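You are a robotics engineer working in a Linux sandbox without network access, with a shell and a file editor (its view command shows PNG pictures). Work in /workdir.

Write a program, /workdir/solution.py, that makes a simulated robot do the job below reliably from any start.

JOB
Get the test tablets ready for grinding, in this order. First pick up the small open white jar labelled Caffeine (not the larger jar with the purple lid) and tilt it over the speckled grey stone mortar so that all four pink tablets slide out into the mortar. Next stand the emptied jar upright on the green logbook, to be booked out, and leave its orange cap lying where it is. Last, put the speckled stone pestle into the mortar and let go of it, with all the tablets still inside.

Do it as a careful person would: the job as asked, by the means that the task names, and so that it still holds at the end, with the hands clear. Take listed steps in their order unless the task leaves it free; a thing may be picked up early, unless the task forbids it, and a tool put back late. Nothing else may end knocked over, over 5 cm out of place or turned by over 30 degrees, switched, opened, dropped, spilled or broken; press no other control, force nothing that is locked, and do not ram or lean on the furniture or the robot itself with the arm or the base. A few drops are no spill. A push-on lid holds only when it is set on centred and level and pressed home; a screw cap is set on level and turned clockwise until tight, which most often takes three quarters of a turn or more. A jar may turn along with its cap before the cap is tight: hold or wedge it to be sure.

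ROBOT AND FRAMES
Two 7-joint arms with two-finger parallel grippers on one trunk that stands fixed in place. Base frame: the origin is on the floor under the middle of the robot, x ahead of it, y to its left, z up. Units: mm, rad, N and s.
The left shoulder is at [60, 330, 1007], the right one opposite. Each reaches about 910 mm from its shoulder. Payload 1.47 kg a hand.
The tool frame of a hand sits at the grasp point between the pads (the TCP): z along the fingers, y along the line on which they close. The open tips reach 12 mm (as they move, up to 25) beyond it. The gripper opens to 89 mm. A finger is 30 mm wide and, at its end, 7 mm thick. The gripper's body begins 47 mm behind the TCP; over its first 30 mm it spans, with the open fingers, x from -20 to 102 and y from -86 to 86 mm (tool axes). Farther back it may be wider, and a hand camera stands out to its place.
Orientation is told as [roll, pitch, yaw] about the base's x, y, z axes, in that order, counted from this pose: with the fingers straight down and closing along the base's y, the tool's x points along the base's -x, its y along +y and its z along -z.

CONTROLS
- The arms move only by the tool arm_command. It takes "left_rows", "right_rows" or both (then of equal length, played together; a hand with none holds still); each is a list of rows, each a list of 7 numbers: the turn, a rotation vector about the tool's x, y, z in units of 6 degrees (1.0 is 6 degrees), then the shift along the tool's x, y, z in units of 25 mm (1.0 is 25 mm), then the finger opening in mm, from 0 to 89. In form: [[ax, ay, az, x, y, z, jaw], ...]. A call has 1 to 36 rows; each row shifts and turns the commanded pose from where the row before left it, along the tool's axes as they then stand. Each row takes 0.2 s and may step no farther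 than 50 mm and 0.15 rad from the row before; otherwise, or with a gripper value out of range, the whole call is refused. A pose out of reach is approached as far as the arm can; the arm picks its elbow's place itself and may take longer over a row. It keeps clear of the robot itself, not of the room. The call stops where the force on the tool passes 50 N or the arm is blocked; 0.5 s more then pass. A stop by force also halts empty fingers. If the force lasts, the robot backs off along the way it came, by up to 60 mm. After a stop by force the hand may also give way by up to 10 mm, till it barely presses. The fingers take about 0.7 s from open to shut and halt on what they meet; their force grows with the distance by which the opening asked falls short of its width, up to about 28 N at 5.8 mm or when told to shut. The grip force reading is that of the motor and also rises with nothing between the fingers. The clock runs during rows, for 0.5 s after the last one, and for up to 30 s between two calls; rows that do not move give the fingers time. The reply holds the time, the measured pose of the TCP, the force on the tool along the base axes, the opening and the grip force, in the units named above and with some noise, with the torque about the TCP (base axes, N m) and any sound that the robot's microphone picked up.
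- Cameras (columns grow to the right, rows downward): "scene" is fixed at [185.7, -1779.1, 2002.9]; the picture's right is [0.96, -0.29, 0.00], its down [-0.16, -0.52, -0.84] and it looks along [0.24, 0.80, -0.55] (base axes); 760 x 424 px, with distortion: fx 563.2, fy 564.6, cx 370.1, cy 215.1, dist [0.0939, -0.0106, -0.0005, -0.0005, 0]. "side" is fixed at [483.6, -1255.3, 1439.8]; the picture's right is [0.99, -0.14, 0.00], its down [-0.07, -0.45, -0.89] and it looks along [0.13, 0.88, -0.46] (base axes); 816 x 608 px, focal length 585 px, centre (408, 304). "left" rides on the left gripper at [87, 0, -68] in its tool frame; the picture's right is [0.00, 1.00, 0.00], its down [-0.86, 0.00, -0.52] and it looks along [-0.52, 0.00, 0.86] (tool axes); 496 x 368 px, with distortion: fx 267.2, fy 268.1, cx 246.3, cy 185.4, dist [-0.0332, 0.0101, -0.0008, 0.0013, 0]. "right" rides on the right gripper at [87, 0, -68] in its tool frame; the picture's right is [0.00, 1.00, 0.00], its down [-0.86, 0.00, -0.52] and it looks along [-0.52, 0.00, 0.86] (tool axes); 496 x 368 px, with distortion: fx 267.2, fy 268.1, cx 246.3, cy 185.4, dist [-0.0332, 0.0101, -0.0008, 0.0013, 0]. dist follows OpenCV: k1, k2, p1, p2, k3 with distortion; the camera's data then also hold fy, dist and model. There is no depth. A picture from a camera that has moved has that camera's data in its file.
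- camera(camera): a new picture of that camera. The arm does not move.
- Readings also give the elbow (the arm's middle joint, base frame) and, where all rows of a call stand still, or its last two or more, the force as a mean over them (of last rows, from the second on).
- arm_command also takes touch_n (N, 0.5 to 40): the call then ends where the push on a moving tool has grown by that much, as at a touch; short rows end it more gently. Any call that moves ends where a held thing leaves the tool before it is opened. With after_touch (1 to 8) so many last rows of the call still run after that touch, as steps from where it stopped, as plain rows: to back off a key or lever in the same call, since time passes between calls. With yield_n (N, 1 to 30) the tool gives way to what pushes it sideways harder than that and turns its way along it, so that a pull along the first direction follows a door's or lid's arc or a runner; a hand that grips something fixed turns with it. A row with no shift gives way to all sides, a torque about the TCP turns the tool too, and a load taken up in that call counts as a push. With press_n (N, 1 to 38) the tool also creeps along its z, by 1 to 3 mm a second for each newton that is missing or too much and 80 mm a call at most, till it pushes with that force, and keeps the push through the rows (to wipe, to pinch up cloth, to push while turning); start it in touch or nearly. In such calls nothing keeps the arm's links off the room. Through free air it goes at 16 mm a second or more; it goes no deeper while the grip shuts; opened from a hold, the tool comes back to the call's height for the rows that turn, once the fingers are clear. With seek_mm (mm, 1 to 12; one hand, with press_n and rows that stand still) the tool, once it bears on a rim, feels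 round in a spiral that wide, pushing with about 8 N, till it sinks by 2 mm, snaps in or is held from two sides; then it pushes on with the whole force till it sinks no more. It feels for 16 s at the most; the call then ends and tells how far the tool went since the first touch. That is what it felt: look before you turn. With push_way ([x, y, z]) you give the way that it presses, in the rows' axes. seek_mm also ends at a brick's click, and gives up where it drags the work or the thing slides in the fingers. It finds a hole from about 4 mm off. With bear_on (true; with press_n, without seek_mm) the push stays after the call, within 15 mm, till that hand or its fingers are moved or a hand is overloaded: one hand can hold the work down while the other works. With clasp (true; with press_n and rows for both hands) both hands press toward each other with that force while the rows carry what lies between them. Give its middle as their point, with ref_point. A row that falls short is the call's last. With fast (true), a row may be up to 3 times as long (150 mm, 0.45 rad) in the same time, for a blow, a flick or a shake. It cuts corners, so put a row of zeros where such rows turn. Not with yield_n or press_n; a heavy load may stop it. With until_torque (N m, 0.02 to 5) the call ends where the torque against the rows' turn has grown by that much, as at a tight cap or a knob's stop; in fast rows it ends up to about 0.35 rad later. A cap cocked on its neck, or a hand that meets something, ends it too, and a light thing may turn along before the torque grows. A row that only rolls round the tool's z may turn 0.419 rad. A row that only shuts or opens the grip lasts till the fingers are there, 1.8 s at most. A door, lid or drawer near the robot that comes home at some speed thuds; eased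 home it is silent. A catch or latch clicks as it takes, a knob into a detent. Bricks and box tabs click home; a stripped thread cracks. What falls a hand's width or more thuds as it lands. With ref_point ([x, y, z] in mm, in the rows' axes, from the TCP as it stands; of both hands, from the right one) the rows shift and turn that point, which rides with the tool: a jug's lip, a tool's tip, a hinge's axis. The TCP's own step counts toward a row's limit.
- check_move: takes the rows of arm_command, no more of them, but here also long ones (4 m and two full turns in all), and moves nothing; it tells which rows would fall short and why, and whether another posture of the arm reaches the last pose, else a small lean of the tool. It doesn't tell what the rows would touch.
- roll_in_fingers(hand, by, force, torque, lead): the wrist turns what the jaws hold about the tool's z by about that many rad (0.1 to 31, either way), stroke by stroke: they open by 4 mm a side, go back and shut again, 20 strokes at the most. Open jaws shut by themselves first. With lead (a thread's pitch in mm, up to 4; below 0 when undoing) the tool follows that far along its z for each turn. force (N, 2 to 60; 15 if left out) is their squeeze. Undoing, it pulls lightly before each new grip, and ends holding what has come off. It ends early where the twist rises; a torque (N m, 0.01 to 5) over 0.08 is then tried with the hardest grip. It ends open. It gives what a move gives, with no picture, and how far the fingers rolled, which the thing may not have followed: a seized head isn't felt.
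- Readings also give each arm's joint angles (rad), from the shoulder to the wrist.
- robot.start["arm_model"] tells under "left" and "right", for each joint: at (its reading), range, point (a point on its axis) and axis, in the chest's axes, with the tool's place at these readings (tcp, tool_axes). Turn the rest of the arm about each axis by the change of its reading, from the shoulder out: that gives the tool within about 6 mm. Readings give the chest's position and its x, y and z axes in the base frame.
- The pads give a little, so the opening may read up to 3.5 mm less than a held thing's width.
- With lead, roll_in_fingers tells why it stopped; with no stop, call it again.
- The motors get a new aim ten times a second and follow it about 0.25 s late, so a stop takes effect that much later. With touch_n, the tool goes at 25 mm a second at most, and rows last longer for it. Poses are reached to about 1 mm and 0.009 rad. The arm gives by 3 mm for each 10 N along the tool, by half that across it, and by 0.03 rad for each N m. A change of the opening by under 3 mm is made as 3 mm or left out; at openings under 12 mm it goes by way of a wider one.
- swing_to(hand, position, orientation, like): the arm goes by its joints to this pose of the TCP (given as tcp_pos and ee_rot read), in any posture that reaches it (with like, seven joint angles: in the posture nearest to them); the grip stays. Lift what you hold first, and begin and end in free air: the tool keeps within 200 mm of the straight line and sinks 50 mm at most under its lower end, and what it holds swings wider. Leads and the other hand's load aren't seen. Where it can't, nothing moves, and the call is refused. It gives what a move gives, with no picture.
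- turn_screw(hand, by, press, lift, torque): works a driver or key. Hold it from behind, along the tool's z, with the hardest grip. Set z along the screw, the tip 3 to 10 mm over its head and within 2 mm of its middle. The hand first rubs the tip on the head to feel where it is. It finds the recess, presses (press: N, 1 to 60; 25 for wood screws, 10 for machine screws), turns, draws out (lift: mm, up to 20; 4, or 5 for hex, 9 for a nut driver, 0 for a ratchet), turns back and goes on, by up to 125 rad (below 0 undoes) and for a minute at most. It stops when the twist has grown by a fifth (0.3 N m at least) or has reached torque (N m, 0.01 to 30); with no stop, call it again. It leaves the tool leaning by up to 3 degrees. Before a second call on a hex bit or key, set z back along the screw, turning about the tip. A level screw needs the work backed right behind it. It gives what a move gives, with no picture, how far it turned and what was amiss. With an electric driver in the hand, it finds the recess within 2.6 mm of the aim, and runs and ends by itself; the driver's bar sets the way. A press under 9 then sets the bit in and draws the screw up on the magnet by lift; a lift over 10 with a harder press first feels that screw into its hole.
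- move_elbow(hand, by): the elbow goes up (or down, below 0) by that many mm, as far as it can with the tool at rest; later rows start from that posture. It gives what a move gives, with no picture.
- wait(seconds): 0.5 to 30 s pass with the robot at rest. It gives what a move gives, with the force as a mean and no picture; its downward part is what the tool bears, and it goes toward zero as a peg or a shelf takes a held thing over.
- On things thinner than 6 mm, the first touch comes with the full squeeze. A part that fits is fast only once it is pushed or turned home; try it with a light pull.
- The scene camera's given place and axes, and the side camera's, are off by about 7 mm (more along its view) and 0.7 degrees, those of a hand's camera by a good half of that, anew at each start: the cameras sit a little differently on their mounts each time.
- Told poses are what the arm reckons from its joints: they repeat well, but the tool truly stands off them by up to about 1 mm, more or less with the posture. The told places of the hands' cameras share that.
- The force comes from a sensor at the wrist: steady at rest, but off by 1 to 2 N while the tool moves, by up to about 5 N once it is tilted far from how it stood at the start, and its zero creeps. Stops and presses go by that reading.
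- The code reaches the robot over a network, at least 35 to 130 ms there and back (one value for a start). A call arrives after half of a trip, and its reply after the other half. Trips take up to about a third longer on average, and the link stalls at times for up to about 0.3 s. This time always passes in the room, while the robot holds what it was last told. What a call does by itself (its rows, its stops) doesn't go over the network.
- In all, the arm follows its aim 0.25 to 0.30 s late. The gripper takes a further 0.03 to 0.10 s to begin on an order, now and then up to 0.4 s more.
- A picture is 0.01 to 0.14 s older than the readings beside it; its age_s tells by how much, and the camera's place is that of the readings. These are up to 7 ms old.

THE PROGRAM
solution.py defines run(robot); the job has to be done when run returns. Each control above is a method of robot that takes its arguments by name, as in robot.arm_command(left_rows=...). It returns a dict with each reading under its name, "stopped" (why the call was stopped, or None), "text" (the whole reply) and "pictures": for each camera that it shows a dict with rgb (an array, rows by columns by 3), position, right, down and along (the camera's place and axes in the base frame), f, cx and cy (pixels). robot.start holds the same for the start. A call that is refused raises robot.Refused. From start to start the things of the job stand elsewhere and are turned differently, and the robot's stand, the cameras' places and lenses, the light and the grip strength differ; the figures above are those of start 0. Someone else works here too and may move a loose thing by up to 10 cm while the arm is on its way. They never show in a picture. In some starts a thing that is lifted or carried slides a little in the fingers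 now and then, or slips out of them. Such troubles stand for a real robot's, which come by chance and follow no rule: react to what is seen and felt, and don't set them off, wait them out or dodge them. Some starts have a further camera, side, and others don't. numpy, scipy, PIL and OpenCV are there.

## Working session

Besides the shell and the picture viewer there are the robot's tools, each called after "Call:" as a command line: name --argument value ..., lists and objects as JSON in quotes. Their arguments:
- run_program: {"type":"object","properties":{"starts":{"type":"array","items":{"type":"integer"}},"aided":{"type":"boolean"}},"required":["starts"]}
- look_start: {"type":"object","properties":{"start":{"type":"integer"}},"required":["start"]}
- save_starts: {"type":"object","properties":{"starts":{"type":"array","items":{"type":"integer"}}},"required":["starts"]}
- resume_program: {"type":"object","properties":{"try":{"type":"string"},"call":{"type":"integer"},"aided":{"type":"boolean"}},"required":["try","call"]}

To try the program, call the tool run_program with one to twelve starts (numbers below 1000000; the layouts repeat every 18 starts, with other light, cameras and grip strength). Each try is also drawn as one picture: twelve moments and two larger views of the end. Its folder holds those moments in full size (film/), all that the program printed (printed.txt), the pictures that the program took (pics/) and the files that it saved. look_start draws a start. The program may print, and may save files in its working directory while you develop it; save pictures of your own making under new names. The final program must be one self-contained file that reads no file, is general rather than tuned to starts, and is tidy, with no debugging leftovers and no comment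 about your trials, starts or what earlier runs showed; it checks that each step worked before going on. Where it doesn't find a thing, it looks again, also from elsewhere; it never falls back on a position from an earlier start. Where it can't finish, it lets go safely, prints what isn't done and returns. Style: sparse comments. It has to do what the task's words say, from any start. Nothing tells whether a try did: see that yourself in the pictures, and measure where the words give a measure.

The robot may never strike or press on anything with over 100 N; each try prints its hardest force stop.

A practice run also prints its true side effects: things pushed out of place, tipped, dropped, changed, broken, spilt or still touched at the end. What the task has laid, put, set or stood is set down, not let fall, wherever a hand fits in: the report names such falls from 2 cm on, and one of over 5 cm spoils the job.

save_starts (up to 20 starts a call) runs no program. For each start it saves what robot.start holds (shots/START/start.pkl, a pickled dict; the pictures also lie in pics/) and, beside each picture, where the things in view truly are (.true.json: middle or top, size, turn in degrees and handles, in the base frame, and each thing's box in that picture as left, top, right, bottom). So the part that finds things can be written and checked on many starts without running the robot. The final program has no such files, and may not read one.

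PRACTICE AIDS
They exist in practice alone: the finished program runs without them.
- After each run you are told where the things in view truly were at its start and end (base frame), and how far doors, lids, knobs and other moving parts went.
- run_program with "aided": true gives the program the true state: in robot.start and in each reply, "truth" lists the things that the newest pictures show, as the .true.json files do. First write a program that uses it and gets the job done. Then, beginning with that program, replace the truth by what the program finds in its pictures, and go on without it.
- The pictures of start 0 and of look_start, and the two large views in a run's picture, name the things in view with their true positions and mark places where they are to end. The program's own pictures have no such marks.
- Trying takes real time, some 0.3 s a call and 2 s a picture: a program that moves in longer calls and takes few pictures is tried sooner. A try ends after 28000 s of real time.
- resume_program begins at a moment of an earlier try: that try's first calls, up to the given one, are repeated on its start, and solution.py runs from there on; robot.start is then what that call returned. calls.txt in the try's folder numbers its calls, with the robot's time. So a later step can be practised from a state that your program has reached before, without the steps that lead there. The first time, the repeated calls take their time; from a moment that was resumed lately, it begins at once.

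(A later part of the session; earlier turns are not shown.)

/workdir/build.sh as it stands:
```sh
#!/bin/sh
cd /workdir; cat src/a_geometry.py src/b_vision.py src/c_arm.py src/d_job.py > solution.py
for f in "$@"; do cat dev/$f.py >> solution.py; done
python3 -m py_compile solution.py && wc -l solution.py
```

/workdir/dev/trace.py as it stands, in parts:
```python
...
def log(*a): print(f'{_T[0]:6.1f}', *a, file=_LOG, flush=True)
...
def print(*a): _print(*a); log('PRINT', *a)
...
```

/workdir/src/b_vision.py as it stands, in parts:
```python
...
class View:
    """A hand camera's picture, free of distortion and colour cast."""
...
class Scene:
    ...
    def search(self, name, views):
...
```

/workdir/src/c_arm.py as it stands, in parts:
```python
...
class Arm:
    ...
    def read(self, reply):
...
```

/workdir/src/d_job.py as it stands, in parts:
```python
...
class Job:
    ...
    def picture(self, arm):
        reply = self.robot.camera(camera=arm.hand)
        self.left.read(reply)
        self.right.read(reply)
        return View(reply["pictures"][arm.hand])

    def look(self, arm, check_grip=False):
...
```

Call:
run_program --starts '[0,1,11,12,17,4]' --aided true

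```text
start 0: the program crashed; ended at 1 s after 1 calls; force stops 0; side effects: none; picture: runs/010_start0/film.png
truly, at the start (base frame, mm): tablet jar middle [595.0, -288.0, 886.0], turned 120.0 degrees; mortar middle [718.0, -57.0, 895.0], turned -176.0 degrees; sample logbook middle [627.0, -675.0, 856.0], turned 24.0 degrees; pestle middle [632.0, 362.0, 869.0], turned 6.0 degrees
truly, at the end (base frame, mm): tablet jar middle [595.0, -288.0, 886.0], turned 120.0 degrees; mortar middle [718.0, -57.0, 895.0], turned -176.0 degrees; sample logbook middle [627.0, -675.0, 856.0], turned 24.0 degrees; pestle middle [632.0, 362.0, 869.0], turned 6.0 degrees
^^^^^^^^^^^^^^^^^^^^^^^^^^^
  File "solution.py", line 1019, in log
    def log(*a): print(f'{_T[0]:6.1f}', *a, file=_LOG, flush=True)
                 ~~~~~^^^^^^^^^^^^^^^^^^^^^^^^^^^^^^^^^^^^^^^^^^^^
TypeError: print() got an unexpected keyword argument 'file'

Traceback (most recent call last):
  File "solution.py", line 1082, in run
    try: _run(_Robot(robot))
         ~~~~^^^^^^^^^^^^^^^
  File "solution.py", line 997, in run
    job.survey([name for _, names, _ in steps for name in names])
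    ~~~~~~~~~~^^^^^^^^^^^^^^^^^^^^^^^^^^^^^^^^^^^^^^^^^^^^^^^^^^^
  File "solution.py", line 1034, in g
    r = f(self, *a, **k)
  File "solution.py", line 721, in survey
    arm.set_jaw(89)
    ~~~~~~~~~~~^^^^
  File "solution.py", line 630, in set_jaw
    self.read(self.robot.arm_command(**{f"{self.hand}_rows": [[0, 0, 0, 0, 0, 0, self.jaw]]}))
              ~~~~~~~~~~~~~~~~~~~~~~^^^^^^^^^^^^^^^^^^^^^^^^^^^^^^^^^^^^^^^^^^^^^^^^^^^^^^^^^
  File "solution.py", line 1074, in call
    log(f'#{self.n}', name, h, len(k.get(h + '_rows', [])), np.round(r[h + '_tcp_pos']), np.round(r[h + '_joint angles'], 1), 'gap', r[h + '_finger_gap'], 'F', r[h + '_contact_force'], (r['stopped'] or '')[:80], *more)
    ~~~^^^^^^^^^^^^^^^^^^^^^^^^^^^^^^^^^^^^^^^^^^^^^^^^^^^^^^^^^^^^^^^^^^^^^^^^^^^^^^^^^^^^^^^^^^^^^^^^^^^^^^^^^^^^^^^^^^^^^^^^^^^^^^^^^^^^^^^^^^^^^^^^^^^^^^^^^^^^^^^^^^^^^^^^^^^^^^^^^^^^^^^^^^^^^^^^^^^^^^^^^^^^^^^^^^^
  File "solution.py", line 1019, in log
    def log(*a): print(f'{_T[0]:6.1f}', *a, file=_LOG, flush=True)
                 ~~~~~^^^^^^^^^^^^^^^^^^^^^^^^^^^^^^^^^^^^^^^^^^^^
TypeError: print() got an unexpected keyword argument 'file'

During handling of the above exception, another exception occurred:

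Traceback (most recent call last):
  File "solution.py", line 1083, in run
    except Exception: print(_tb.format_exc()[-900:])
                      ~~~~~^^^^^^^^^^^^^^^^^^^^^^^^^
  File "solution.py", line 1080, in print
    def print(*a): _print(*a); log('PRINT', *a)
                               ~~~^^^^^^^^^^^^^
  File "solution.py", line 1019, in log
    def log(*a): print(f'{_T[0]:6.1f}', *a, file=_LOG, flush=True)
                 ~~~~~^^^^^^^^^^^^^^^^^^^^^^^^^^^^^^^^^^^^^^^^^^^^
TypeError: print() got an unexpected keyword argument 'file'

start 1: the program crashed; ended at 1 s after 1 calls; force stops 0; side effects: none; picture: runs/010_start1/film.png
truly, at the start (base frame, mm): tablet jar middle [668.0, -172.0, 886.0], turned 11.0 degrees; mortar middle [647.0, 0.0, 895.0], turned 55.0 degrees; tablet middle [667.0, -160.0, 857.0], turned 46.0 degrees; tablet middle [656.0, -173.0, 857.0], turned 86.0 degrees; tablet middle [669.0, -185.0, 857.0], turned 126.0 degrees; sample logbook middle [616.0, -503.0, 856.0], turned 170.0 degrees; pestle middle [728.0, 268.0, 869.0], turned 159.0 degrees
truly, at the end (base frame, mm): tablet jar middle [668.0, -172.0, 886.0], turned 11.0 degrees; mortar middle [647.0, 0.0, 895.0], turned 55.0 degrees; tablet middle [667.0, -160.0, 857.0], turned 46.0 degrees; tablet middle [656.0, -173.0, 857.0], turned 86.0 degrees; tablet middle [669.0, -185.0, 857.0], turned 126.0 degrees; sample logbook middle [616.0, -503.0, 856.0], turned 170.0 degrees; pestle middle [728.0, 268.0, 869.0], turned 159.0 degrees
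^^^^^^^^^^^^^^^^^^^^^^^^^^^
  File "solution.py", line 1019, in log
    def log(*a): print(f'{_T[0]:6.1f}', *a, file=_LOG, flush=True)
                 ~~~~~^^^^^^^^^^^^^^^^^^^^^^^^^^^^^^^^^^^^^^^^^^^^
TypeError: print() got an unexpected keyword argument 'file'

Traceback (most recent call last):
  File "solution.py", line 1082, in run
    try: _run(_Robot(robot))
         ~~~~^^^^^^^^^^^^^^^
  File "solution.py", line 997, in run
    job.survey([name for _, names, _ in steps for name in names])
    ~~~~~~~~~~^^^^^^^^^^^^^^^^^^^^^^^^^^^^^^^^^^^^^^^^^^^^^^^^^^^
  File "solution.py", line 1034, in g
    r = f(self, *a, **k)
  File "solution.py", line 721, in survey
    arm.set_jaw(89)
    ~~~~~~~~~~~^^^^
  File "solution.py", line 630, in set_jaw
    self.read(self.robot.arm_command(**{f"{self.hand}_rows": [[0, 0, 0, 0, 0, 0, self.jaw]]}))
              ~~~~~~~~~~~~~~~~~~~~~~^^^^^^^^^^^^^^^^^^^^^^^^^^^^^^^^^^^^^^^^^^^^^^^^^^^^^^^^^
  File "solution.py", line 1074, in call
    log(f'#{self.n}', name, h, len(k.get(h + '_rows', [])), np.round(r[h + '_tcp_pos']), np.round(r[h + '_joint angles'], 1), 'gap', r[h + '_finger_gap'], 'F', r[h + '_contact_force'], (r['stopped'] or '')[:80], *more)
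    ~~~^^^^^^^^^^^^^^^^^^^^^^^^^^^^^^^^^^^^^^^^^^^^^^^^^^^^^^^^^^^^^^^^^^^^^^^^^^^^^^^^^^^^^^^^^^^^^^^^^^^^^^^^^^^^^^^^^^^^^^^^^^^^^^^^^^^^^^^^^^^^^^^^^^^^^^^^^^^^^^^^^^^^^^^^^^^^^^^^^^^^^^^^^^^^^^^^^^^^^^^^^^^^^^^^^^^
  File "solution.py", line 1019, in log
    def log(*a): print(f'{_T[0]:6.1f}', *a, file=_LOG, flush=True)
                 ~~~~~^^^^^^^^^^^^^^^^^^^^^^^^^^^^^^^^^^^^^^^^^^^^
TypeError: print() got an unexpected keyword argument 'file'

During handling of the above exception, another exception occurred:

Traceback (most recent call last):
  File "solution.py", line 1083, in run
    except Exception: print(_tb.format_exc()[-900:])
                      ~~~~~^^^^^^^^^^^^^^^^^^^^^^^^^
  File "solution.py", line 1080, in print
    def print(*a): _print(*a); log('PRINT', *a)
                               ~~~^^^^^^^^^^^^^
  File "solution.py", line 1019, in log
    def log(*a): print(f'{_T[0]:6.1f}', *a, file=_LOG, flush=True)
                 ~~~~~^^^^^^^^^^^^^^^^^^^^^^^^^^^^^^^^^^^^^^^^^^^^
TypeError: print() got an unexpected keyword argument 'file'

start 11: the program crashed; ended at 1 s after 1 calls; force stops 0; side effects: none; picture: runs/010_start11/film.png
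truly, at the start (base frame, mm): tablet jar middle [814.0, -438.0, 886.0], turned -114.0 degrees; mortar middle [672.0, -14.0, 895.0], turned -177.0 degrees; tablet middle [803.0, -432.0, 857.0], turned 1.0 degrees; sample logbook middle [636.0, -528.0, 856.0], turned -172.0 degrees; pestle middle [641.0, 232.0, 869.0], turned -122.0 degrees
truly, at the end (base frame, mm): tablet jar middle [814.0, -438.0, 886.0], turned -114.0 degrees; mortar middle [672.0, -14.0, 895.0], turned -177.0 degrees; tablet middle [803.0, -432.0, 857.0], turned 1.0 degrees; sample logbook middle [636.0, -528.0, 856.0], turned -172.0 degrees; pestle middle [641.0, 232.0, 869.0], turned -122.0 degrees
^^^^^^^^^^^^^^^^^^^^^^^^^^^
  File "solution.py", line 1019, in log
    def log(*a): print(f'{_T[0]:6.1f}', *a, file=_LOG, flush=True)
                 ~~~~~^^^^^^^^^^^^^^^^^^^^^^^^^^^^^^^^^^^^^^^^^^^^
TypeError: print() got an unexpected keyword argument 'file'

Traceback (most recent call last):
  File "solution.py", line 1082, in run
    try: _run(_Robot(robot))
         ~~~~^^^^^^^^^^^^^^^
  File "solution.py", line 997, in run
    job.survey([name for _, names, _ in steps for name in names])
    ~~~~~~~~~~^^^^^^^^^^^^^^^^^^^^^^^^^^^^^^^^^^^^^^^^^^^^^^^^^^^
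  File "solution.py", line 1034, in g
    r = f(self, *a, **k)
  File "solution.py", line 721, in survey
    arm.set_jaw(89)
    ~~~~~~~~~~~^^^^
  File "solution.py", line 630, in set_jaw
    self.read(self.robot.arm_command(**{f"{self.hand}_rows": [[0, 0, 0, 0, 0, 0, self.jaw]]}))
              ~~~~~~~~~~~~~~~~~~~~~~^^^^^^^^^^^^^^^^^^^^^^^^^^^^^^^^^^^^^^^^^^^^^^^^^^^^^^^^^
  File "solution.py", line 1074, in call
    log(f'#{self.n}', name, h, len(k.get(h + '_rows', [])), np.round(r[h + '_tcp_pos']), np.round(r[h + '_joint angles'], 1), 'gap', r[h + '_finger_gap'], 'F', r[h + '_contact_force'], (r['stopped'] or '')[:80], *more)
    ~~~^^^^^^^^^^^^^^^^^^^^^^^^^^^^^^^^^^^^^^^^^^^^^^^^^^^^^^^^^^^^^^^^^^^^^^^^^^^^^^^^^^^^^^^^^^^^^^^^^^^^^^^^^^^^^^^^^^^^^^^^^^^^^^^^^^^^^^^^^^^^^^^^^^^^^^^^^^^^^^^^^^^^^^^^^^^^^^^^^^^^^^^^^^^^^^^^^^^^^^^^^^^^^^^^^^^
  File "solution.py", line 1019, in log
    def log(*a): print(f'{_T[0]:6.1f}', *a, file=_LOG, flush=True)
                 ~~~~~^^^^^^^^^^^^^^^^^^^^^^^^^^^^^^^^^^^^^^^^^^^^
TypeError: print() got an unexpected keyword argument 'file'

During handling of the above exception, another exception occurred:

Traceback (most recent call last):
  File "solution.py", line 1083, in run
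    except Exception: print(_tb.format_exc()[-900:])
                      ~~~~~^^^^^^^^^^^^^^^^^^^^^^^^^
  File "solution.py", line 1080, in print
    def print(*a): _print(*a); log('PRINT', *a)
                               ~~~^^^^^^^^^^^^^
  File "solution.py", line 1019, in log
    def log(*a): print(f'{_T[0]:6.1f}', *a, file=_LOG, flush=True)
                 ~~~~~^^^^^^^^^^^^^^^^^^^^^^^^^^^^^^^^^^^^^^^^^^^^
TypeError: print() got an unexpected keyword argument 'file'

start 12: the program crashed; ended at 1 s after 1 calls; force stops 0; side effects: none; picture: runs/010_start12/film.png
truly, at the start (base frame, mm): tablet jar middle [851.0, -112.0, 886.0], turned -101.0 degrees; mortar middle [632.0, 107.0, 895.0], turned 173.0 degrees; sample logbook middle [734.0, -382.0, 856.0], turned 76.0 degrees; pestle middle [718.0, 360.0, 869.0], turned 175.0 degrees
truly, at the end (base frame, mm): tablet jar middle [851.0, -112.0, 886.0], turned -101.0 degrees; mortar middle [632.0, 107.0, 895.0], turned 173.0 degrees; sample logbook middle [734.0, -382.0, 856.0], turned 76.0 degrees; pestle middle [718.0, 360.0, 869.0], turned 175.0 degrees
^^^^^^^^^^^^^^^^^^^^^^^^^^^
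  File "solution.py", line 1019, in log
    def log(*a): print(f'{_T[0]:6.1f}', *a, file=_LOG, flush=True)
                 ~~~~~^^^^^^^^^^^^^^^^^^^^^^^^^^^^^^^^^^^^^^^^^^^^
TypeError: print() got an unexpected keyword argument 'file'

Traceback (most recent call last):
  File "solution.py", line 1082, in run
    try: _run(_Robot(robot))
         ~~~~^^^^^^^^^^^^^^^
  File "solution.py", line 997, in run
    job.survey([name for _, names, _ in steps for name in names])
    ~~~~~~~~~~^^^^^^^^^^^^^^^^^^^^^^^^^^^^^^^^^^^^^^^^^^^^^^^^^^^
  File "solution.py", line 1034, in g
    r = f(self, *a, **k)
  File "solution.py", line 721, in survey
    arm.set_jaw(89)
    ~~~~~~~~~~~^^^^
  File "solution.py", line 630, in set_jaw
    self.read(self.robot.arm_command(**{f"{self.hand}_rows": [[0, 0, 0, 0, 0, 0, self.jaw]]}))
              ~~~~~~~~~~~~~~~~~~~~~~^^^^^^^^^^^^^^^^^^^^^^^^^^^^^^^^^^^^^^^^^^^^^^^^^^^^^^^^^
  File "solution.py", line 1074, in call
    log(f'#{self.n}', name, h, len(k.get(h + '_rows', [])), np.round(r[h + '_tcp_pos']), np.round(r[h + '_joint angles'], 1), 'gap', r[h + '_finger_gap'], 'F', r[h + '_contact_force'], (r['stopped'] or '')[:80], *more)
    ~~~^^^^^^^^^^^^^^^^^^^^^^^^^^^^^^^^^^^^^^^^^^^^^^^^^^^^^^^^^^^^^^^^^^^^^^^^^^^^^^^^^^^^^^^^^^^^^^^^^^^^^^^^^^^^^^^^^^^^^^^^^^^^^^^^^^^^^^^^^^^^^^^^^^^^^^^^^^^^^^^^^^^^^^^^^^^^^^^^^^^^^^^^^^^^^^^^^^^^^^^^^^^^^^^^^^^
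  File "solution.py", line 1019, in log
    def log(*a): print(f'{_T[0]:6.1f}', *a, file=_LOG, flush=True)
                 ~~~~~^^^^^^^^^^^^^^^^^^^^^^^^^^^^^^^^^^^^^^^^^^^^
TypeError: print() got an unexpected keyword argument 'file'

During handling of the above exception, another exception occurred:

Traceback (most recent call last):
  File "solution.py", line 1083, in run
    except Exception: print(_tb.format_exc()[-900:])
                      ~~~~~^^^^^^^^^^^^^^^^^^^^^^^^^
  File "solution.py", line 1080, in print
    def print(*a): _print(*a); log('PRINT', *a)
                               ~~~^^^^^^^^^^^^^
  File "solution.py", line 1019, in log
    def log(*a): print(f'{_T[0]:6.1f}', *a, file=_LOG, flush=True)
                 ~~~~~^^^^^^^^^^^^^^^^^^^^^^^^^^^^^^^^^^^^^^^^^^^^
TypeError: print() got an unexpected keyword argument 'file'

start 17: the program crashed; ended at 1 s after 1 calls; force stops 0; side effects: none; picture: runs/010_start17/film.png
truly, at the start (base frame, mm): tablet jar middle [692.0, -5.0, 886.0], turned -95.0 degrees; mortar middle [571.0, 146.0, 895.0], turned 49.0 degrees; tablet middle [690.0, -17.0, 857.0], turned -100.0 degrees; sample logbook middle [701.0, -378.0, 856.0], turned 5.0 degrees; pestle middle [567.0, 310.0, 869.0], turned 16.0 degrees
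truly, at the end (base frame, mm): tablet jar middle [692.0, -5.0, 886.0], turned -95.0 degrees; mortar middle [571.0, 146.0, 895.0], turned 49.0 degrees; tablet middle [690.0, -17.0, 857.0], turned -100.0 degrees; sample logbook middle [701.0, -378.0, 856.0], turned 5.0 degrees; pestle middle [567.0, 310.0, 869.0], turned 16.0 degrees
^^^^^^^^^^^^^^^^^^^^^^^^^^^
  File "solution.py", line 1019, in log
    def log(*a): print(f'{_T[0]:6.1f}', *a, file=_LOG, flush=True)
                 ~~~~~^^^^^^^^^^^^^^^^^^^^^^^^^^^^^^^^^^^^^^^^^^^^
TypeError: print() got an unexpected keyword argument 'file'

Traceback (most recent call last):
  File "solution.py", line 1082, in run
    try: _run(_Robot(robot))
         ~~~~^^^^^^^^^^^^^^^
  File "solution.py", line 997, in run
    job.survey([name for _, names, _ in steps for name in names])
    ~~~~~~~~~~^^^^^^^^^^^^^^^^^^^^^^^^^^^^^^^^^^^^^^^^^^^^^^^^^^^
  File "solution.py", line 1034, in g
    r = f(self, *a, **k)
  File "solution.py", line 721, in survey
    arm.set_jaw(89)
    ~~~~~~~~~~~^^^^
  File "solution.py", line 630, in set_jaw
    self.read(self.robot.arm_command(**{f"{self.hand}_rows": [[0, 0, 0, 0, 0, 0, self.jaw]]}))
              ~~~~~~~~~~~~~~~~~~~~~~^^^^^^^^^^^^^^^^^^^^^^^^^^^^^^^^^^^^^^^^^^^^^^^^^^^^^^^^^
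  File "solution.py", line 1074, in call
    log(f'#{self.n}', name, h, len(k.get(h + '_rows', [])), np.round(r[h + '_tcp_pos']), np.round(r[h + '_joint angles'], 1), 'gap', r[h + '_finger_gap'], 'F', r[h + '_contact_force'], (r['stopped'] or '')[:80], *more)
    ~~~^^^^^^^^^^^^^^^^^^^^^^^^^^^^^^^^^^^^^^^^^^^^^^^^^^^^^^^^^^^^^^^^^^^^^^^^^^^^^^^^^^^^^^^^^^^^^^^^^^^^^^^^^^^^^^^^^^^^^^^^^^^^^^^^^^^^^^^^^^^^^^^^^^^^^^^^^^^^^^^^^^^^^^^^^^^^^^^^^^^^^^^^^^^^^^^^^^^^^^^^^^^^^^^^^^^
  File "solution.py", line 1019, in log
    def log(*a): print(f'{_T[0]:6.1f}', *a, file=_LOG, flush=True)
                 ~~~~~^^^^^^^^^^^^^^^^^^^^^^^^^^^^^^^^^^^^^^^^^^^^
TypeError: print() got an unexpected keyword argument 'file'

During handling of the above exception, another exception occurred:

Traceback (most recent call last):
  File "solution.py", line 1083, in run
    except Exception: print(_tb.format_exc()[-900:])
                      ~~~~~^^^^^^^^^^^^^^^^^^^^^^^^^
  File "solution.py", line 1080, in print
    def print(*a): _print(*a); log('PRINT', *a)
                               ~~~^^^^^^^^^^^^^
  File "solution.py", line 1019, in log
    def log(*a): print(f'{_T[0]:6.1f}', *a, file=_LOG, flush=True)
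                 ~~~~~^^^^^^^^^^^^^^^^^^^^^^^^^^^^^^^^^^^^^^^^^^^^
TypeError: print() got an unexpected keyword argument 'file'

start 4: the program crashed; ended at 1 s after 1 calls; force stops 0; side effects: none; picture: runs/010_start4/film.png
truly, at the start (base frame, mm): tablet jar middle [548.0, 10.0, 886.0], turned -150.0 degrees; mortar middle [675.0, 187.0, 895.0], turned -159.0 degrees; sample logbook middle [681.0, -364.0, 856.0], turned -18.0 degrees; pestle middle [619.0, 412.0, 869.0], turned 19.0 degrees
truly, at the end (base frame, mm): tablet jar middle [548.0, 10.0, 886.0], turned -150.0 degrees; mortar middle [675.0, 187.0, 895.0], turned -159.0 degrees; sample logbook middle [681.0, -364.0, 856.0], turned -18.0 degrees; pestle middle [619.0, 412.0, 869.0], turned 19.0 degrees
^^^^^^^^^^^^^^^^^^^^^^^^^^^
  File "solution.py", line 1019, in log
    def log(*a): print(f'{_T[0]:6.1f}', *a, file=_LOG, flush=True)
                 ~~~~~^^^^^^^^^^^^^^^^^^^^^^^^^^^^^^^^^^^^^^^^^^^^
TypeError: print() got an unexpected keyword argument 'file'

Traceback (most recent call last):
  File "solution.py", line 1082, in run
    try: _run(_Robot(robot))
         ~~~~^^^^^^^^^^^^^^^
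  File "solution.py", line 997, in run
    job.survey([name for _, names, _ in steps for name in names])
    ~~~~~~~~~~^^^^^^^^^^^^^^^^^^^^^^^^^^^^^^^^^^^^^^^^^^^^^^^^^^^
  File "solution.py", line 1034, in g
    r = f(self, *a, **k)
  File "solution.py", line 721, in survey
    arm.set_jaw(89)
    ~~~~~~~~~~~^^^^
  File "solution.py", line 630, in set_jaw
    self.read(self.robot.arm_command(**{f"{self.hand}_rows": [[0, 0, 0, 0, 0, 0, self.jaw]]}))
              ~~~~~~~~~~~~~~~~~~~~~~^^^^^^^^^^^^^^^^^^^^^^^^^^^^^^^^^^^^^^^^^^^^^^^^^^^^^^^^^
  File "solution.py", line 1074, in call
    log(f'#{self.n}', name, h, len(k.get(h + '_rows', [])), np.round(r[h + '_tcp_pos']), np.round(r[h + '_joint angles'], 1), 'gap', r[h + '_finger_gap'], 'F', r[h + '_contact_force'], (r['stopped'] or '')[:80], *more)
    ~~~^^^^^^^^^^^^^^^^^^^^^^^^^^^^^^^^^^^^^^^^^^^^^^^^^^^^^^^^^^^^^^^^^^^^^^^^^^^^^^^^^^^^^^^^^^^^^^^^^^^^^^^^^^^^^^^^^^^^^^^^^^^^^^^^^^^^^^^^^^^^^^^^^^^^^^^^^^^^^^^^^^^^^^^^^^^^^^^^^^^^^^^^^^^^^^^^^^^^^^^^^^^^^^^^^^^
  File "solution.py", line 1019, in log
    def log(*a): print(f'{_T[0]:6.1f}', *a, file=_LOG, flush=True)
                 ~~~~~^^^^^^^^^^^^^^^^^^^^^^^^^^^^^^^^^^^^^^^^^^^^
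TypeError: print() got an unexpected keyword argument 'file'

During handling of the above exception, another exception occurred:

Traceback (most recent call last):
  File "solution.py", line 1083, in run
    except Exception: print(_tb.format_exc()[-900:])
                      ~~~~~^^^^^^^^^^^^^^^^^^^^^^^^^
  File "solution.py", line 1080, in print
    def print(*a): _print(*a); log('PRINT', *a)
                               ~~~^^^^^^^^^^^^^
  File "solution.py", line 1019, in log
    def log(*a): print(f'{_T[0]:6.1f}', *a, file=_LOG, flush=True)
                 ~~~~~^^^^^^^^^^^^^^^^^^^^^^^^^^^^^^^^^^^^^^^^^^^^
TypeError: print() got an unexpected keyword argument 'file'
```

```bash
cd /workdir && sed -i "s|^def log(\*a): print(f'{_T\[0\]:6.1f}', \*a, file=_LOG, flush=True)|def log(*a): _LOG.write(f'{_T[0]:6.1f} ' + ' '.join(map(str, a)) + '\\\\n'); _LOG.flush()|; s|_tb.format_exc()\[-900:\]|'\\\\n'.join(l[:150] for l in _tb.format_exc().split('\\\\n') if '^^' not in l and '~~' not in l)[-500:]|" dev/trace.py && grep -n "def log\|format_exc" dev/trace.py && ./build.sh trace && rm -rf runs/010_*
```

```text
7:def log(*a): _LOG.write(f'{_T[0]:6.1f} ' + ' '.join(map(str, a)) + '\n'); _LOG.flush()
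71:    except Exception: print('\n'.join(l[:150] for l in _tb.format_exc().split('\n') if '^^' not in l and '~~' not in l)[-500:])
1084 solution.py
```

Call:
run_program --starts '[1]' --aided true

```text
start 1: the program ran to its end; ended at 6 s after 4 calls; force stops 0; side effects: none; picture: runs/011_start1/film.png
truly, at the start (base frame, mm): tablet jar middle [668.0, -172.0, 886.0], turned 11.0 degrees; mortar middle [647.0, 0.0, 895.0], turned 55.0 degrees; tablet middle [667.0, -160.0, 857.0], turned 46.0 degrees; tablet middle [656.0, -173.0, 857.0], turned 86.0 degrees; tablet middle [669.0, -185.0, 857.0], turned 126.0 degrees; sample logbook middle [616.0, -503.0, 856.0], turned 170.0 degrees; pestle middle [728.0, 268.0, 869.0], turned 159.0 degrees
truly, at the end (base frame, mm): tablet jar middle [668.0, -172.0, 886.0], turned 11.0 degrees; mortar middle [647.0, 0.0, 895.0], turned 55.0 degrees; tablet middle [680.0, -171.0, 857.0], turned 6.0 degrees; tablet middle [667.0, -160.0, 857.0], turned 46.0 degrees; tablet middle [656.0, -173.0, 857.0], turned 86.0 degrees; tablet middle [669.0, -185.0, 857.0], turned 126.0 degrees; sample logbook middle [616.0, -503.0, 856.0], turned 170.0 degrees; pestle middle [728.0, 268.0, 869.0], turned 159.0 degrees; tablet jar cap middle [770.0, -301.0, 858.0], turned -90.0 degrees; granulate jar cap middle [848.0, -181.0, 927.0], turned -96.0 degrees; granulate jar middle [848.0, -181.0, 891.0], turned -96.0 degrees
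   job.survey([name for _, names, _ in steps for name in names])
  File "solution.py", line 1034, in g
    r = f(self, *a, **k)
  File "solution.py", line 728, in survey
    views.append(self.look(arm))
  File "solution.py", line 684, in look
    view = self.picture(arm)
  File "solution.py", line 678, in picture
    self.left.read(reply)
  File "solution.py", line 503, in read
    axes = Rotation.from_euler("xyz", reply[f"{self.hand}_ee_rot"]).as_matrix() @ FINGERS_DOWN
KeyError: 'left_ee_rot'
```

```bash
cd /workdir && python3 - <<'E'
p='src/d_job.py'; s=open(p).read()
s=s.replace('''        reply = self.robot.camera(camera=arm.hand)
        self.left.read(reply)
        self.right.read(reply)
        return View(reply["pictures"][arm.hand])
''','''        return View(self.robot.camera(camera=arm.hand)["pictures"][arm.hand])
''')
open(p,'w').write(s)
E
./build.sh trace
```

```text
1081 solution.py
```

Call:
run_program --starts '[1]' --aided true

```text
start 1: the program ran to its end; ended at 133 s after 71 calls; force stops 0; side effects: none; picture: runs/012_start1/film.png
truly, at the start (base frame, mm): tablet jar middle [668.0, -172.0, 886.0], turned 11.0 degrees; mortar middle [647.0, 0.0, 895.0], turned 55.0 degrees; tablet middle [667.0, -160.0, 857.0], turned 46.0 degrees; tablet middle [656.0, -173.0, 857.0], turned 86.0 degrees; tablet middle [669.0, -185.0, 857.0], turned 126.0 degrees; sample logbook middle [616.0, -503.0, 856.0], turned 170.0 degrees; pestle middle [728.0, 268.0, 869.0], turned 159.0 degrees
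truly, at the end (base frame, mm): tablet jar middle [613.0, -497.0, 899.0], turned -15.0 degrees; mortar middle [647.0, 0.0, 895.0], turned 55.0 degrees; tablet middle [662.0, 7.0, 880.0], turned -26.0 degrees; tablet middle [630.0, -15.0, 877.0], turned -12.0 degrees; tablet middle [675.0, 4.0, 877.0], turned 140.0 degrees; sample logbook middle [616.0, -503.0, 856.0], turned 170.0 degrees; pestle middle [664.0, -14.0, 935.0], turned 141.0 degrees
Done.
```

```bash
cd /workdir && cat > dev/sum.py <<'E'
import sys,glob,re,pickle,numpy as np
def summ(d):
    L=open(d+'/log.txt').read().split('\n'); out=[]; where=''; fits={}
    last=None
    for l in L:
        m=re.search(r'#\d+ pic \d+ \w+ (\S*)',l)
        if m: where=m.group(1)
        m=re.match(r'\s*\S+\s+fit (\S+)',l)
        if m: last=float(m.group(1)); continue
        m=re.search(r'drift (\w+) (\w+) (0\.\d+)? ?-> (\S+)',l)
        if m: fits.setdefault(m.group(2)[0]+(m.group(3) or '')[2:]+('w' if 'put_pestle' in where and m.group(1)=='right' else ''),[]).append((last,float(m.group(4))))
        m=re.search(r'measure_grip (\w+) .*along (\S+) pitch (\S+) rise (\S+)',l)
        if m: fits.setdefault('g'+m.group(1)[0],[]).append((last,m.group(2)+'/'+m.group(3)))
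    s=' '.join(f"{k}:{min(a for a,b in v):.2f}/{max(b for a,b in v):.0f}" for k,v in fits.items() if k[0]!='g')
    g=' | '.join(' '.join(f'{b}'+('?' if a<0.45 else '') for a,b in fits.get(k,[])) for k in ('gr','gl'))
    ins=re.findall(r'inspect right -> (\(.*?\))','\n'.join(L))
    print(d.split('/')[-1],L[-2].split()[0],'ins',*ins,s,'\n     ',g)
for pat in sys.argv[1:]:
    for d in sorted(glob.glob(f'runs/{pat}_start*'),key=lambda d:int(d.split('start')[1])): summ(d)
E
python3 dev/sum.py 012; sed -n '/stand_jar/,$p' runs/012_start1/log.txt | tail -42 | cut -c1-170
```

```text
012_start1 133.4 ins (0 4) j:0.73/5 j35:0.69/1 j30:0.60/1 m:0.91/5 mw:0.88/10 p:0.80/1 p35:0.62/1 p30:0.54/5 
      35/24 36/26 33/24 34/20 | 60/-8 63/-12
 103.7 reaches . -> True  [0.0s]
 104.8 #52 arm_command left 2 [ 719.  259. 1073.] [ 0.2  0.6 -0.   1.  -0.1  1.4 -0.2] gap 52.0 F [0.0, -0.5, 0.3] 
 104.8 line_up left pestle -> (-0.17 0.14)  [0.3s]
 104.8 #53 pic 17 left put_pestle/pick_up/reach_round/drift
 104.8    fit 0.80
 104.8 drift left pestle -> 0.97 S([725. 269. 867.] [ 0.93 -0.36 -0.04])TRUE [728.0, 268.0, 869.0] 0 [0.3s]
 106.9 #54 arm_command left 4 [720. 261. 952.] [ 0.2  0.6 -0.   1.4 -0.1  1.1 -0.2] gap 52.0 F [0.5, -1.0, -0.5] 
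 106.9 #55 pic 18 left put_pestle/pick_up/reach_round/drift
 106.9    fit 0.62
 106.9 drift left pestle 0.35 -> 1.42 S([721. 271. 867.] [ 0.93 -0.36 -0.04])TRUE [728.0, 268.0, 869.0] 0 [0.2s]
 110.7 #56 arm_command left 3 [729. 266. 882.] [ 0.2  0.7 -0.   1.4 -0.1  0.9 -0.2] gap 52.0 F [-0.1, -0.6, 0.3] 
 110.7 #57 pic 19 left put_pestle/pick_up/reach_round/drift
 110.7    fit 0.54
 110.7 drift left pestle 0.30 -> 5.02 S([729. 266. 867.] [ 0.92 -0.39 -0.04])TRUE [728.0, 268.0, 869.0] 0 [0.2s]
 112.3 #58 arm_command left 1 [729. 266. 882.] [ 0.2  0.7 -0.   1.4 -0.1  0.9 -0.2] gap 29.1 F [-0.6, -1.0, 0.5] 
 112.3 #59 pic 20 left put_pestle/pick_up
 112.3    fit 0.60
 113.6 #60 arm_command left 2 [729. 266. 906.] [ 0.2  0.6 -0.   1.4 -0.1  1.  -0.2] gap 29.1 F [0.2, -0.4, -3.2] 
 113.6 #61 pic 21 left put_pestle/pick_up
 113.6    fit 0.65
 113.6 measure_grip left . -> None along 60 pitch -8 rise -1 mid [725. 270. 890.] err [-2. -1.  6.] TRUE [729.0, 268.0, 894.0] 1 [0.2s]
 113.6    rate 185 finite 56 min 1.7
 113.6 reaches . -> True  [0.0s]
 119.9 #63 arm_command left 22 [ 656.  -13. 1030.] [ 1.   0.4 -0.6  2.1 -0.2 -0.4  0.3] gap 28.0 F [-0.6, 0.5, -4.6] 
 119.9 carry left [652.25  -5.5  970.  ] 1.01 -> None  [0.7s]
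 119.9 #64 pic 22 left put_pestle
 119.9    fit 0.55
 119.9    fit 0.49
 119.9 measure_grip left . -> None along 63 pitch -12 rise 54 mid [ 664.  -16. 1016.] err [-2. -1.  6.] TRUE [665.0, -17.0, 1018.0] 58 [0.5s]
 119.9 #65 pic 23 right put_pestle/find_again/drift
 119.9    fit 0.88
 119.9 drift right mortar -> 1.50 S([651.  -5. 895.] [0. 0. 1.])TRUE [647.0, 0.0, 895.0] 0 [0.1s]
 124.9 #66 arm_command left 19 [657. -14. 959.] [ 1.   0.6 -0.5  2.1 -0.2 -0.6  0.3] gap 28.0 F [-0.6, 0.6, -4.5] stopped in row 17 (left hand): the force on the tool cha
 126.0 #67 arm_command left 1 [657. -14. 960.] [ 1.   0.6 -0.5  2.1 -0.2 -0.6  0.3] gap 45.1 F [-0.8, 0.4, -1.3] 
 128.0 #68 arm_command left 7 [ 583.   24. 1119.] [ 1.5 -0.1 -0.8  2.2  0.9 -0.3 -0.9] gap 45.1 F [-0.7, 0.8, -1.8] 
 128.0 let_go left 874.00 28 -> S([664. -16. 944.] [ 0.48 -0.34  0.81])  [0.0s]
 128.0 #69 pic 24 left put_pestle
 128.0    fit 0.65
 128.0    fit 0.89
 130.3 #70 swing_to right 0 [ 433. -450. 1181.] [-0.5 -0.8  0.   2.4  0.4  0.9 -0.6] gap 68.0 F [0.0, 0.0, 0.1] 
 133.4 #71 swing_to left 0 [ 432.  449. 1181.] [-0.5 -0.8  0.   2.4  0.4  0.9 -0.6] gap 45.1 F [-0.3, -0.3, -0.7] 
 133.4 PRINT Done.
```

Call:
run_program --starts '[0,11,12,17,4,15]' --aided true

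```text
start 0: the program ran to its end; ended at 137 s after 71 calls; force stops 0; side effects: none; picture: runs/013_start0/film.png
truly, at the start (base frame, mm): tablet jar middle [595.0, -288.0, 886.0], turned 120.0 degrees; mortar middle [718.0, -57.0, 895.0], turned -176.0 degrees; sample logbook middle [627.0, -675.0, 856.0], turned 24.0 degrees; pestle middle [632.0, 362.0, 869.0], turned 6.0 degrees
truly, at the end (base frame, mm): tablet jar middle [634.0, -669.0, 899.0], turned 78.0 degrees; mortar middle [718.0, -57.0, 895.0], turned -176.0 degrees; tablet middle [719.0, -88.0, 881.0], turned -134.0 degrees; tablet middle [699.0, -69.0, 877.0], turned 149.0 degrees; sample logbook middle [627.0, -675.0, 856.0], turned 24.0 degrees; pestle middle [737.0, -74.0, 936.0], turned 122.0 degrees; bench towel middle [679.0, 628.0, 851.0], its own corners [[558.0, 779.0, 852.0], [567.0, 481.0, 852.0], [790.0, 481.0, 851.0], [782.0, 779.0, 851.0]], 100% lying open
truly, parts that move: prep bench fifth drawer slides from 0 (shut) to 380 (open) mm: 0 at the start, 0 to 0 on the way, 0 at the end; prep bench fourth drawer slides from 0 (shut) to 380 (open) mm: 0 at the start, 0 to 0 on the way, 0 at the end; prep bench sixth top drawer slides from 0 (shut) to 380 (open) mm: 0 at the start, 0 to 0 on the way, 0 at the end; prep bench sixth medium drawer slides from 0 (shut) to 380 (open) mm: 0 at the start, 0 to 0 on the way, 0 at the end; prep bench third top drawer slides from 0 (shut) to 380 (open) mm: 0 at the start, 0 to 0 on the way, 0 at the end
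Done.

start 11: the program ran to its end; ended at 157 s after 80 calls; force stops 0; side effects: logbook was pushed out of place; picture: runs/013_start11/film.png
truly, at the start (base frame, mm): tablet jar middle [814.0, -438.0, 886.0], turned -114.0 degrees; mortar middle [672.0, -14.0, 895.0], turned -177.0 degrees; tablet middle [803.0, -432.0, 857.0], turned 1.0 degrees; sample logbook middle [636.0, -528.0, 856.0], turned -172.0 degrees; pestle middle [641.0, 232.0, 869.0], turned -122.0 degrees
truly, at the end (base frame, mm): tablet jar middle [616.0, -648.0, 899.0], turned -125.0 degrees; mortar middle [672.0, -14.0, 895.0], turned -177.0 degrees; tablet middle [697.0, -35.0, 882.0], turned -17.0 degrees; tablet middle [681.0, -38.0, 877.0], turned 6.0 degrees; tablet middle [642.0, -10.0, 877.0], turned -45.0 degrees; sample logbook middle [623.0, -654.0, 856.0], turned -178.0 degrees; pestle middle [688.0, 4.0, 936.0], turned -137.0 degrees
Done.

start 12: the program ran to its end; ended at 222 s after 117 calls; force stops 0; side effects: none; picture: runs/013_start12/film.png
truly, at the start (base frame, mm): tablet jar middle [851.0, -112.0, 886.0], turned -101.0 degrees; mortar middle [632.0, 107.0, 895.0], turned 173.0 degrees; sample logbook middle [734.0, -382.0, 856.0], turned 76.0 degrees; pestle middle [718.0, 360.0, 869.0], turned 175.0 degrees
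truly, at the end (base frame, mm): tablet jar middle [733.0, -380.0, 899.0], turned -106.0 degrees; mortar middle [632.0, 98.0, 895.0], turned -177.0 degrees; tablet middle [640.0, 111.0, 877.0], turned 141.0 degrees; tablet middle [648.0, 124.0, 877.0], turned -7.0 degrees; sample logbook middle [734.0, -382.0, 856.0], turned 76.0 degrees; pestle middle [647.0, 112.0, 933.0], turned -136.0 degrees
Setback: the load slipped out of the fingers.
Setback: the mortar is not where it had been seen.
Done.

start 17: the program ran to its end; ended at 141 s after 73 calls; force stops 0; side effects: none; picture: runs/013_start17/film.png
truly, at the start (base frame, mm): tablet jar middle [692.0, -5.0, 886.0], turned -95.0 degrees; mortar middle [571.0, 146.0, 895.0], turned 49.0 degrees; tablet middle [690.0, -17.0, 857.0], turned -100.0 degrees; sample logbook middle [701.0, -378.0, 856.0], turned 5.0 degrees; pestle middle [567.0, 310.0, 869.0], turned 16.0 degrees
truly, at the end (base frame, mm): tablet jar middle [699.0, -372.0, 899.0], turned -108.0 degrees; mortar middle [571.0, 146.0, 895.0], turned 49.0 degrees; tablet middle [554.0, 152.0, 877.0], turned -170.0 degrees; tablet middle [578.0, 122.0, 877.0], turned 68.0 degrees; sample logbook middle [701.0, -378.0, 856.0], turned 5.0 degrees; pestle middle [555.0, 124.0, 937.0], turned 49.0 degrees; bench towel middle [629.0, 678.0, 851.0], its own corners [[508.0, 829.0, 852.0], [517.0, 531.0, 852.0], [740.0, 531.0, 851.0], [732.0, 829.0, 851.0]], 100% lying open
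truly, parts that move: prep bench fifth drawer slides from 0 (shut) to 380 (open) mm: 0 at the start, 0 to 0 on the way, 0 at the end; prep bench fourth drawer slides from 0 (shut) to 380 (open) mm: 0 at the start, 0 to 0 on the way, 0 at the end; prep bench third top drawer slides from 0 (shut) to 380 (open) mm: 0 at the start, 0 to 0 on the way, 0 at the end
The jar is empty; 3 tablets can be told apart in the mortar.
Done.

start 4: the program ran to its end; ended at 169 s after 86 calls; force stops 0; side effects: none; picture: runs/013_start4/film.png
truly, at the start (base frame, mm): tablet jar middle [548.0, 10.0, 886.0], turned -150.0 degrees; mortar middle [675.0, 187.0, 895.0], turned -159.0 degrees; sample logbook middle [681.0, -364.0, 856.0], turned -18.0 degrees; pestle middle [619.0, 412.0, 869.0], turned 19.0 degrees
truly, at the end (base frame, mm): tablet jar middle [689.0, -363.0, 899.0], turned 170.0 degrees; mortar middle [675.0, 186.0, 895.0], turned -159.0 degrees; tablet middle [663.0, 191.0, 877.0], turned -85.0 degrees; tablet middle [701.0, 177.0, 881.0], turned 38.0 degrees; tablet middle [695.0, 163.0, 881.0], turned -108.0 degrees; tablet middle [663.0, 211.0, 877.0], turned -114.0 degrees; sample logbook middle [681.0, -364.0, 856.0], turned -18.0 degrees; pestle middle [674.0, 160.0, 938.0], turned 79.0 degrees; bench towel middle [629.0, 678.0, 851.0], its own corners [[508.0, 829.0, 852.0], [517.0, 531.0, 852.0], [740.0, 531.0, 851.0], [732.0, 829.0, 851.0]], 100% lying open
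truly, parts that move: prep bench fourth drawer slides from 0 (shut) to 380 (open) mm: 0 at the start, 0 to 0 on the way, 0 at the end; prep bench fifth drawer slides from 0 (shut) to 380 (open) mm: 0 at the start, 0 to 0 on the way, 0 at the end; prep bench third top drawer slides from 0 (shut) to 380 (open) mm: 0 at the start, 0 to 0 on the way, 0 at the end
Setback: the mortar is not where it had been seen.
Done.

start 15: the program ran to its end; ended at 142 s after 72 calls; force stops 0; side effects: none; picture: runs/013_start15/film.png
truly, at the start (base frame, mm): tablet jar middle [662.0, -150.0, 886.0], turned 76.0 degrees; mortar middle [552.0, -19.0, 895.0], turned 4.0 degrees; tablet middle [650.0, -146.0, 857.0], turned 111.0 degrees; tablet middle [658.0, -162.0, 857.0], turned 151.0 degrees; sample logbook middle [587.0, -581.0, 856.0], turned -104.0 degrees; pestle middle [644.0, 98.0, 869.0], turned 10.0 degrees
truly, at the end (base frame, mm): tablet jar middle [589.0, -581.0, 899.0], turned 67.0 degrees; mortar middle [552.0, -19.0, 895.0], turned 5.0 degrees; tablet middle [540.0, -40.0, 877.0], turned 68.0 degrees; tablet middle [564.0, -40.0, 877.0], turned 58.0 degrees; sample logbook middle [587.0, -581.0, 856.0], turned -104.0 degrees; pestle middle [541.0, -37.0, 934.0], turned 54.0 degrees; bench towel middle [629.0, 678.0, 851.0], its own corners [[508.0, 829.0, 852.0], [517.0, 531.0, 852.0], [740.0, 531.0, 851.0], [732.0, 829.0, 851.0]], 100% lying open
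truly, parts that move: prep bench fourth drawer slides from 0 (shut) to 380 (open) mm: 0 at the start, 0 to 0 on the way, 0 at the end; prep bench fifth drawer slides from 0 (shut) to 380 (open) mm: 0 at the start, 0 to 0 on the way, 0 at the end
Done.
```

```bash
cd /workdir && python3 dev/sum.py 013; grep -v "rate\|reaches" runs/013_start11/log.txt | sed -n '/survey \./,/put_pestle/p' | cut -c1-150 | sed 's/\[[-0-9. ]*\] gap/gap/' | awk 'NR<22 || /stand_jar|book/ || NR>48' | head -70
```

```text
013_start0 136.9 ins (0 4) j:0.74/2 j35:0.68/1 j30:0.58/1 m:0.92/5 mw:0.67/5 p:0.87/4 p35:0.84/1 p30:0.49/3 
      36/24 37/24 37/26 36/26 | 65/9 66/11
013_start4 169.0 ins (0 4) j:0.77/2 j35:0.71/2 j30:0.54/1 m:0.66/4 mw:0.15/inf p:0.82/6 p35:0.80/2 p30:0.53/0 
      36/28 36/27 36/27 36/27 | 67/17 68/15
013_start11 157.2 ins (0 4) j:0.78/4 j35:0.74/0 j30:0.68/1 m:0.95/3 mw:0.87/2 p:0.81/1 p35:0.84/1 p30:0.73/1 
      36/26 36/30 33/28 56/31 57/30 56/30 | 63/4 62/4
013_start12 221.7 ins (0 4) j:0.65/3 j35:0.69/1 j30:0.61/1 m:0.72/5 mw:0.16/inf p:0.75/2 p35:0.75/2 p30:0.64/2 
      37/26 40/28 29/27 29/27 | 60/-6 59/-9 61/-12
013_start15 141.5 ins (0 4) j:0.78/2 j35:0.75/1 j30:0.62/1 m:0.59/4 mw:0.65/5 p:0.83/5 p35:0.80/2 p30:0.58/1 
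      35/27 36/26 36/28 35/25 | 64/11 65/10
013_start17 141.0 ins (0 3) j:0.76/3 j35:0.70/2 j30:0.61/1 m:0.64/8 mw:0.87/5 p:0.70/2 p35:0.77/2 p30:0.46/1 
      35/26 36/25 36/26 36/25 | 65/10 74/12
  17.5 survey . -> None big jar [ 846. -224.  892.] cap [ 768. -344.  858.] mortar [670. -11. 895.] jar [ 810. -435.  886.] pestle [642. 232. 867.][ 0
  27.7 #14 arm_command right 1 [ 563.  -40. 1181.] gap 74.0 F [-1.8, 0.3, 0.8] 
  30.8 #15 swing_to right 0 [ 730. -424. 1108.] gap 74.0 F [-3.2, 0.3, 2.0] 
  32.2 #17 arm_command right 3 [ 747. -426. 1040.] gap 74.0 F [-3.1, 0.6, 1.4] 
  32.2 line_up right jar -> (0.45 -0.14)  [1.2s]
  32.2 #18 pic 5 right pour_tablets/pick_up/reach_round/drift
  32.2    fit 0.78
  32.2 drift right jar -> 3.75 S([ 813. -435.  886.] [0. 0. 1.])TRUE [814.0, -438.0, 886.0] 0 [0.2s]
  34.0 #19 arm_command right 4 [ 769. -429.  931.] gap 74.0 F [-3.1, 0.5, 1.0] 
  34.0 #20 pic 6 right pour_tablets/pick_up/reach_round/drift
  34.0    fit 0.74
  34.0 drift right jar 0.35 -> 0.00 S([ 813. -435.  886.] [0. 0. 1.])TRUE [814.0, -438.0, 886.0] 0 [0.2s]
  37.3 #21 arm_command right 2 [ 813. -435.  886.] gap 74.0 F [-2.8, 0.7, 1.2] 
  37.3 #22 pic 7 right pour_tablets/pick_up/reach_round/drift
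  37.3    fit 0.68
  37.3 drift right jar 0.30 -> 0.53 S([ 814. -435.  886.] [0. 0. 1.])TRUE [814.0, -438.0, 886.0] 0 [0.2s]
  39.3 #23 arm_command right 1 [ 813. -435.  886.] gap 51.2 F [-2.8, 0.6, 2.0] 
  39.3 #24 pic 8 right pour_tablets/pick_up
  39.3    fit 0.72
  40.6 #25 arm_command right 2 [ 813. -435.  911.] gap 51.2 F [-2.8, 0.3, 1.6] 
  40.6 #26 pic 9 right pour_tablets/pick_up
  86.8 #43 pic 14 right stand_jar
  86.8    fit 0.54
  86.8    fit 0.57
  86.8 measure_grip right . -> None along 56 pitch 31 rise 88 mid [ 633. -524.  890.] err [ 3.  3. -4.] TRUE [634.0, -522.0, 890.0] 2 [0.7s]
  86.8 find_book (.) 0.12 -> True [ 586. -620.  863.] [3.4s]
  96.8 #45 arm_command right 22 [ 595. -622.  933.] gap 51.2 F [-2.9, 0.0, 1.7] 
  96.8 carry right [ 586. -620.  877.] 1.57 -> None  [0.8s]
  96.8 #46 pic 15 right stand_jar
  96.8    fit 0.63
  96.8 measure_grip right . -> None along 57 pitch 30 rise 89 mid [ 584. -619.  913.] err [ 3.  3. -4.] TRUE [587.0, -619.0, 913.0] 1 [0.3s]
  96.8 find_book (.) 0.12 -> True [ 614. -648.  863.] [2.9s]
 105.6 #48 arm_command right 22 [ 624. -652.  934.] gap 51.2 F [-2.9, 0.0, 1.3] 
 105.6 carry right [ 614. -648.  877.] 1.57 -> None  [0.5s]
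 105.6 #49 pic 16 right stand_jar
 105.6    fit 0.67
 105.6 measure_grip right . -> None along 56 pitch 30 rise 90 mid [ 614. -649.  913.] err [ 3.  3. -4.] TRUE [616.0, -649.0, 913.0] 1 [0.5s]
 105.6 find_book (.) 0.12 -> True [ 614. -648.  863.] [3.5s]
 111.3 #50 arm_command right 6 [ 624. -652.  920.] gap 51.2 F [-2.4, 0.3, 2.0] stopped in row 5 (right hand): the
 112.3 #51 arm_command right 1 [ 624. -652.  920.] gap 68.0 F [-2.4, 0.5, 2.0] 
 114.5 #52 arm_command right 8 [ 550. -629. 1110.] gap 68.0 F [-2.7, 0.4, 1.8] 
 114.5 let_go right 863.00 8 -> S([ 614. -649.  900.] [0. 0. 1.])  [0.0s]
 114.5 #53 pic 17 right stand_jar
 114.5    fit 0.81
 114.5 find_book (.) 0.40 -> True [ 618. -648.  863.] [3.1s]
 120.7 #54 swing_to right 0 [ 521. -282. 1181.] gap 68.0 F [-2.3, 0.2, 1.3] 
 120.7 #55 pic 18 right put_pestle/find_again/drift
```

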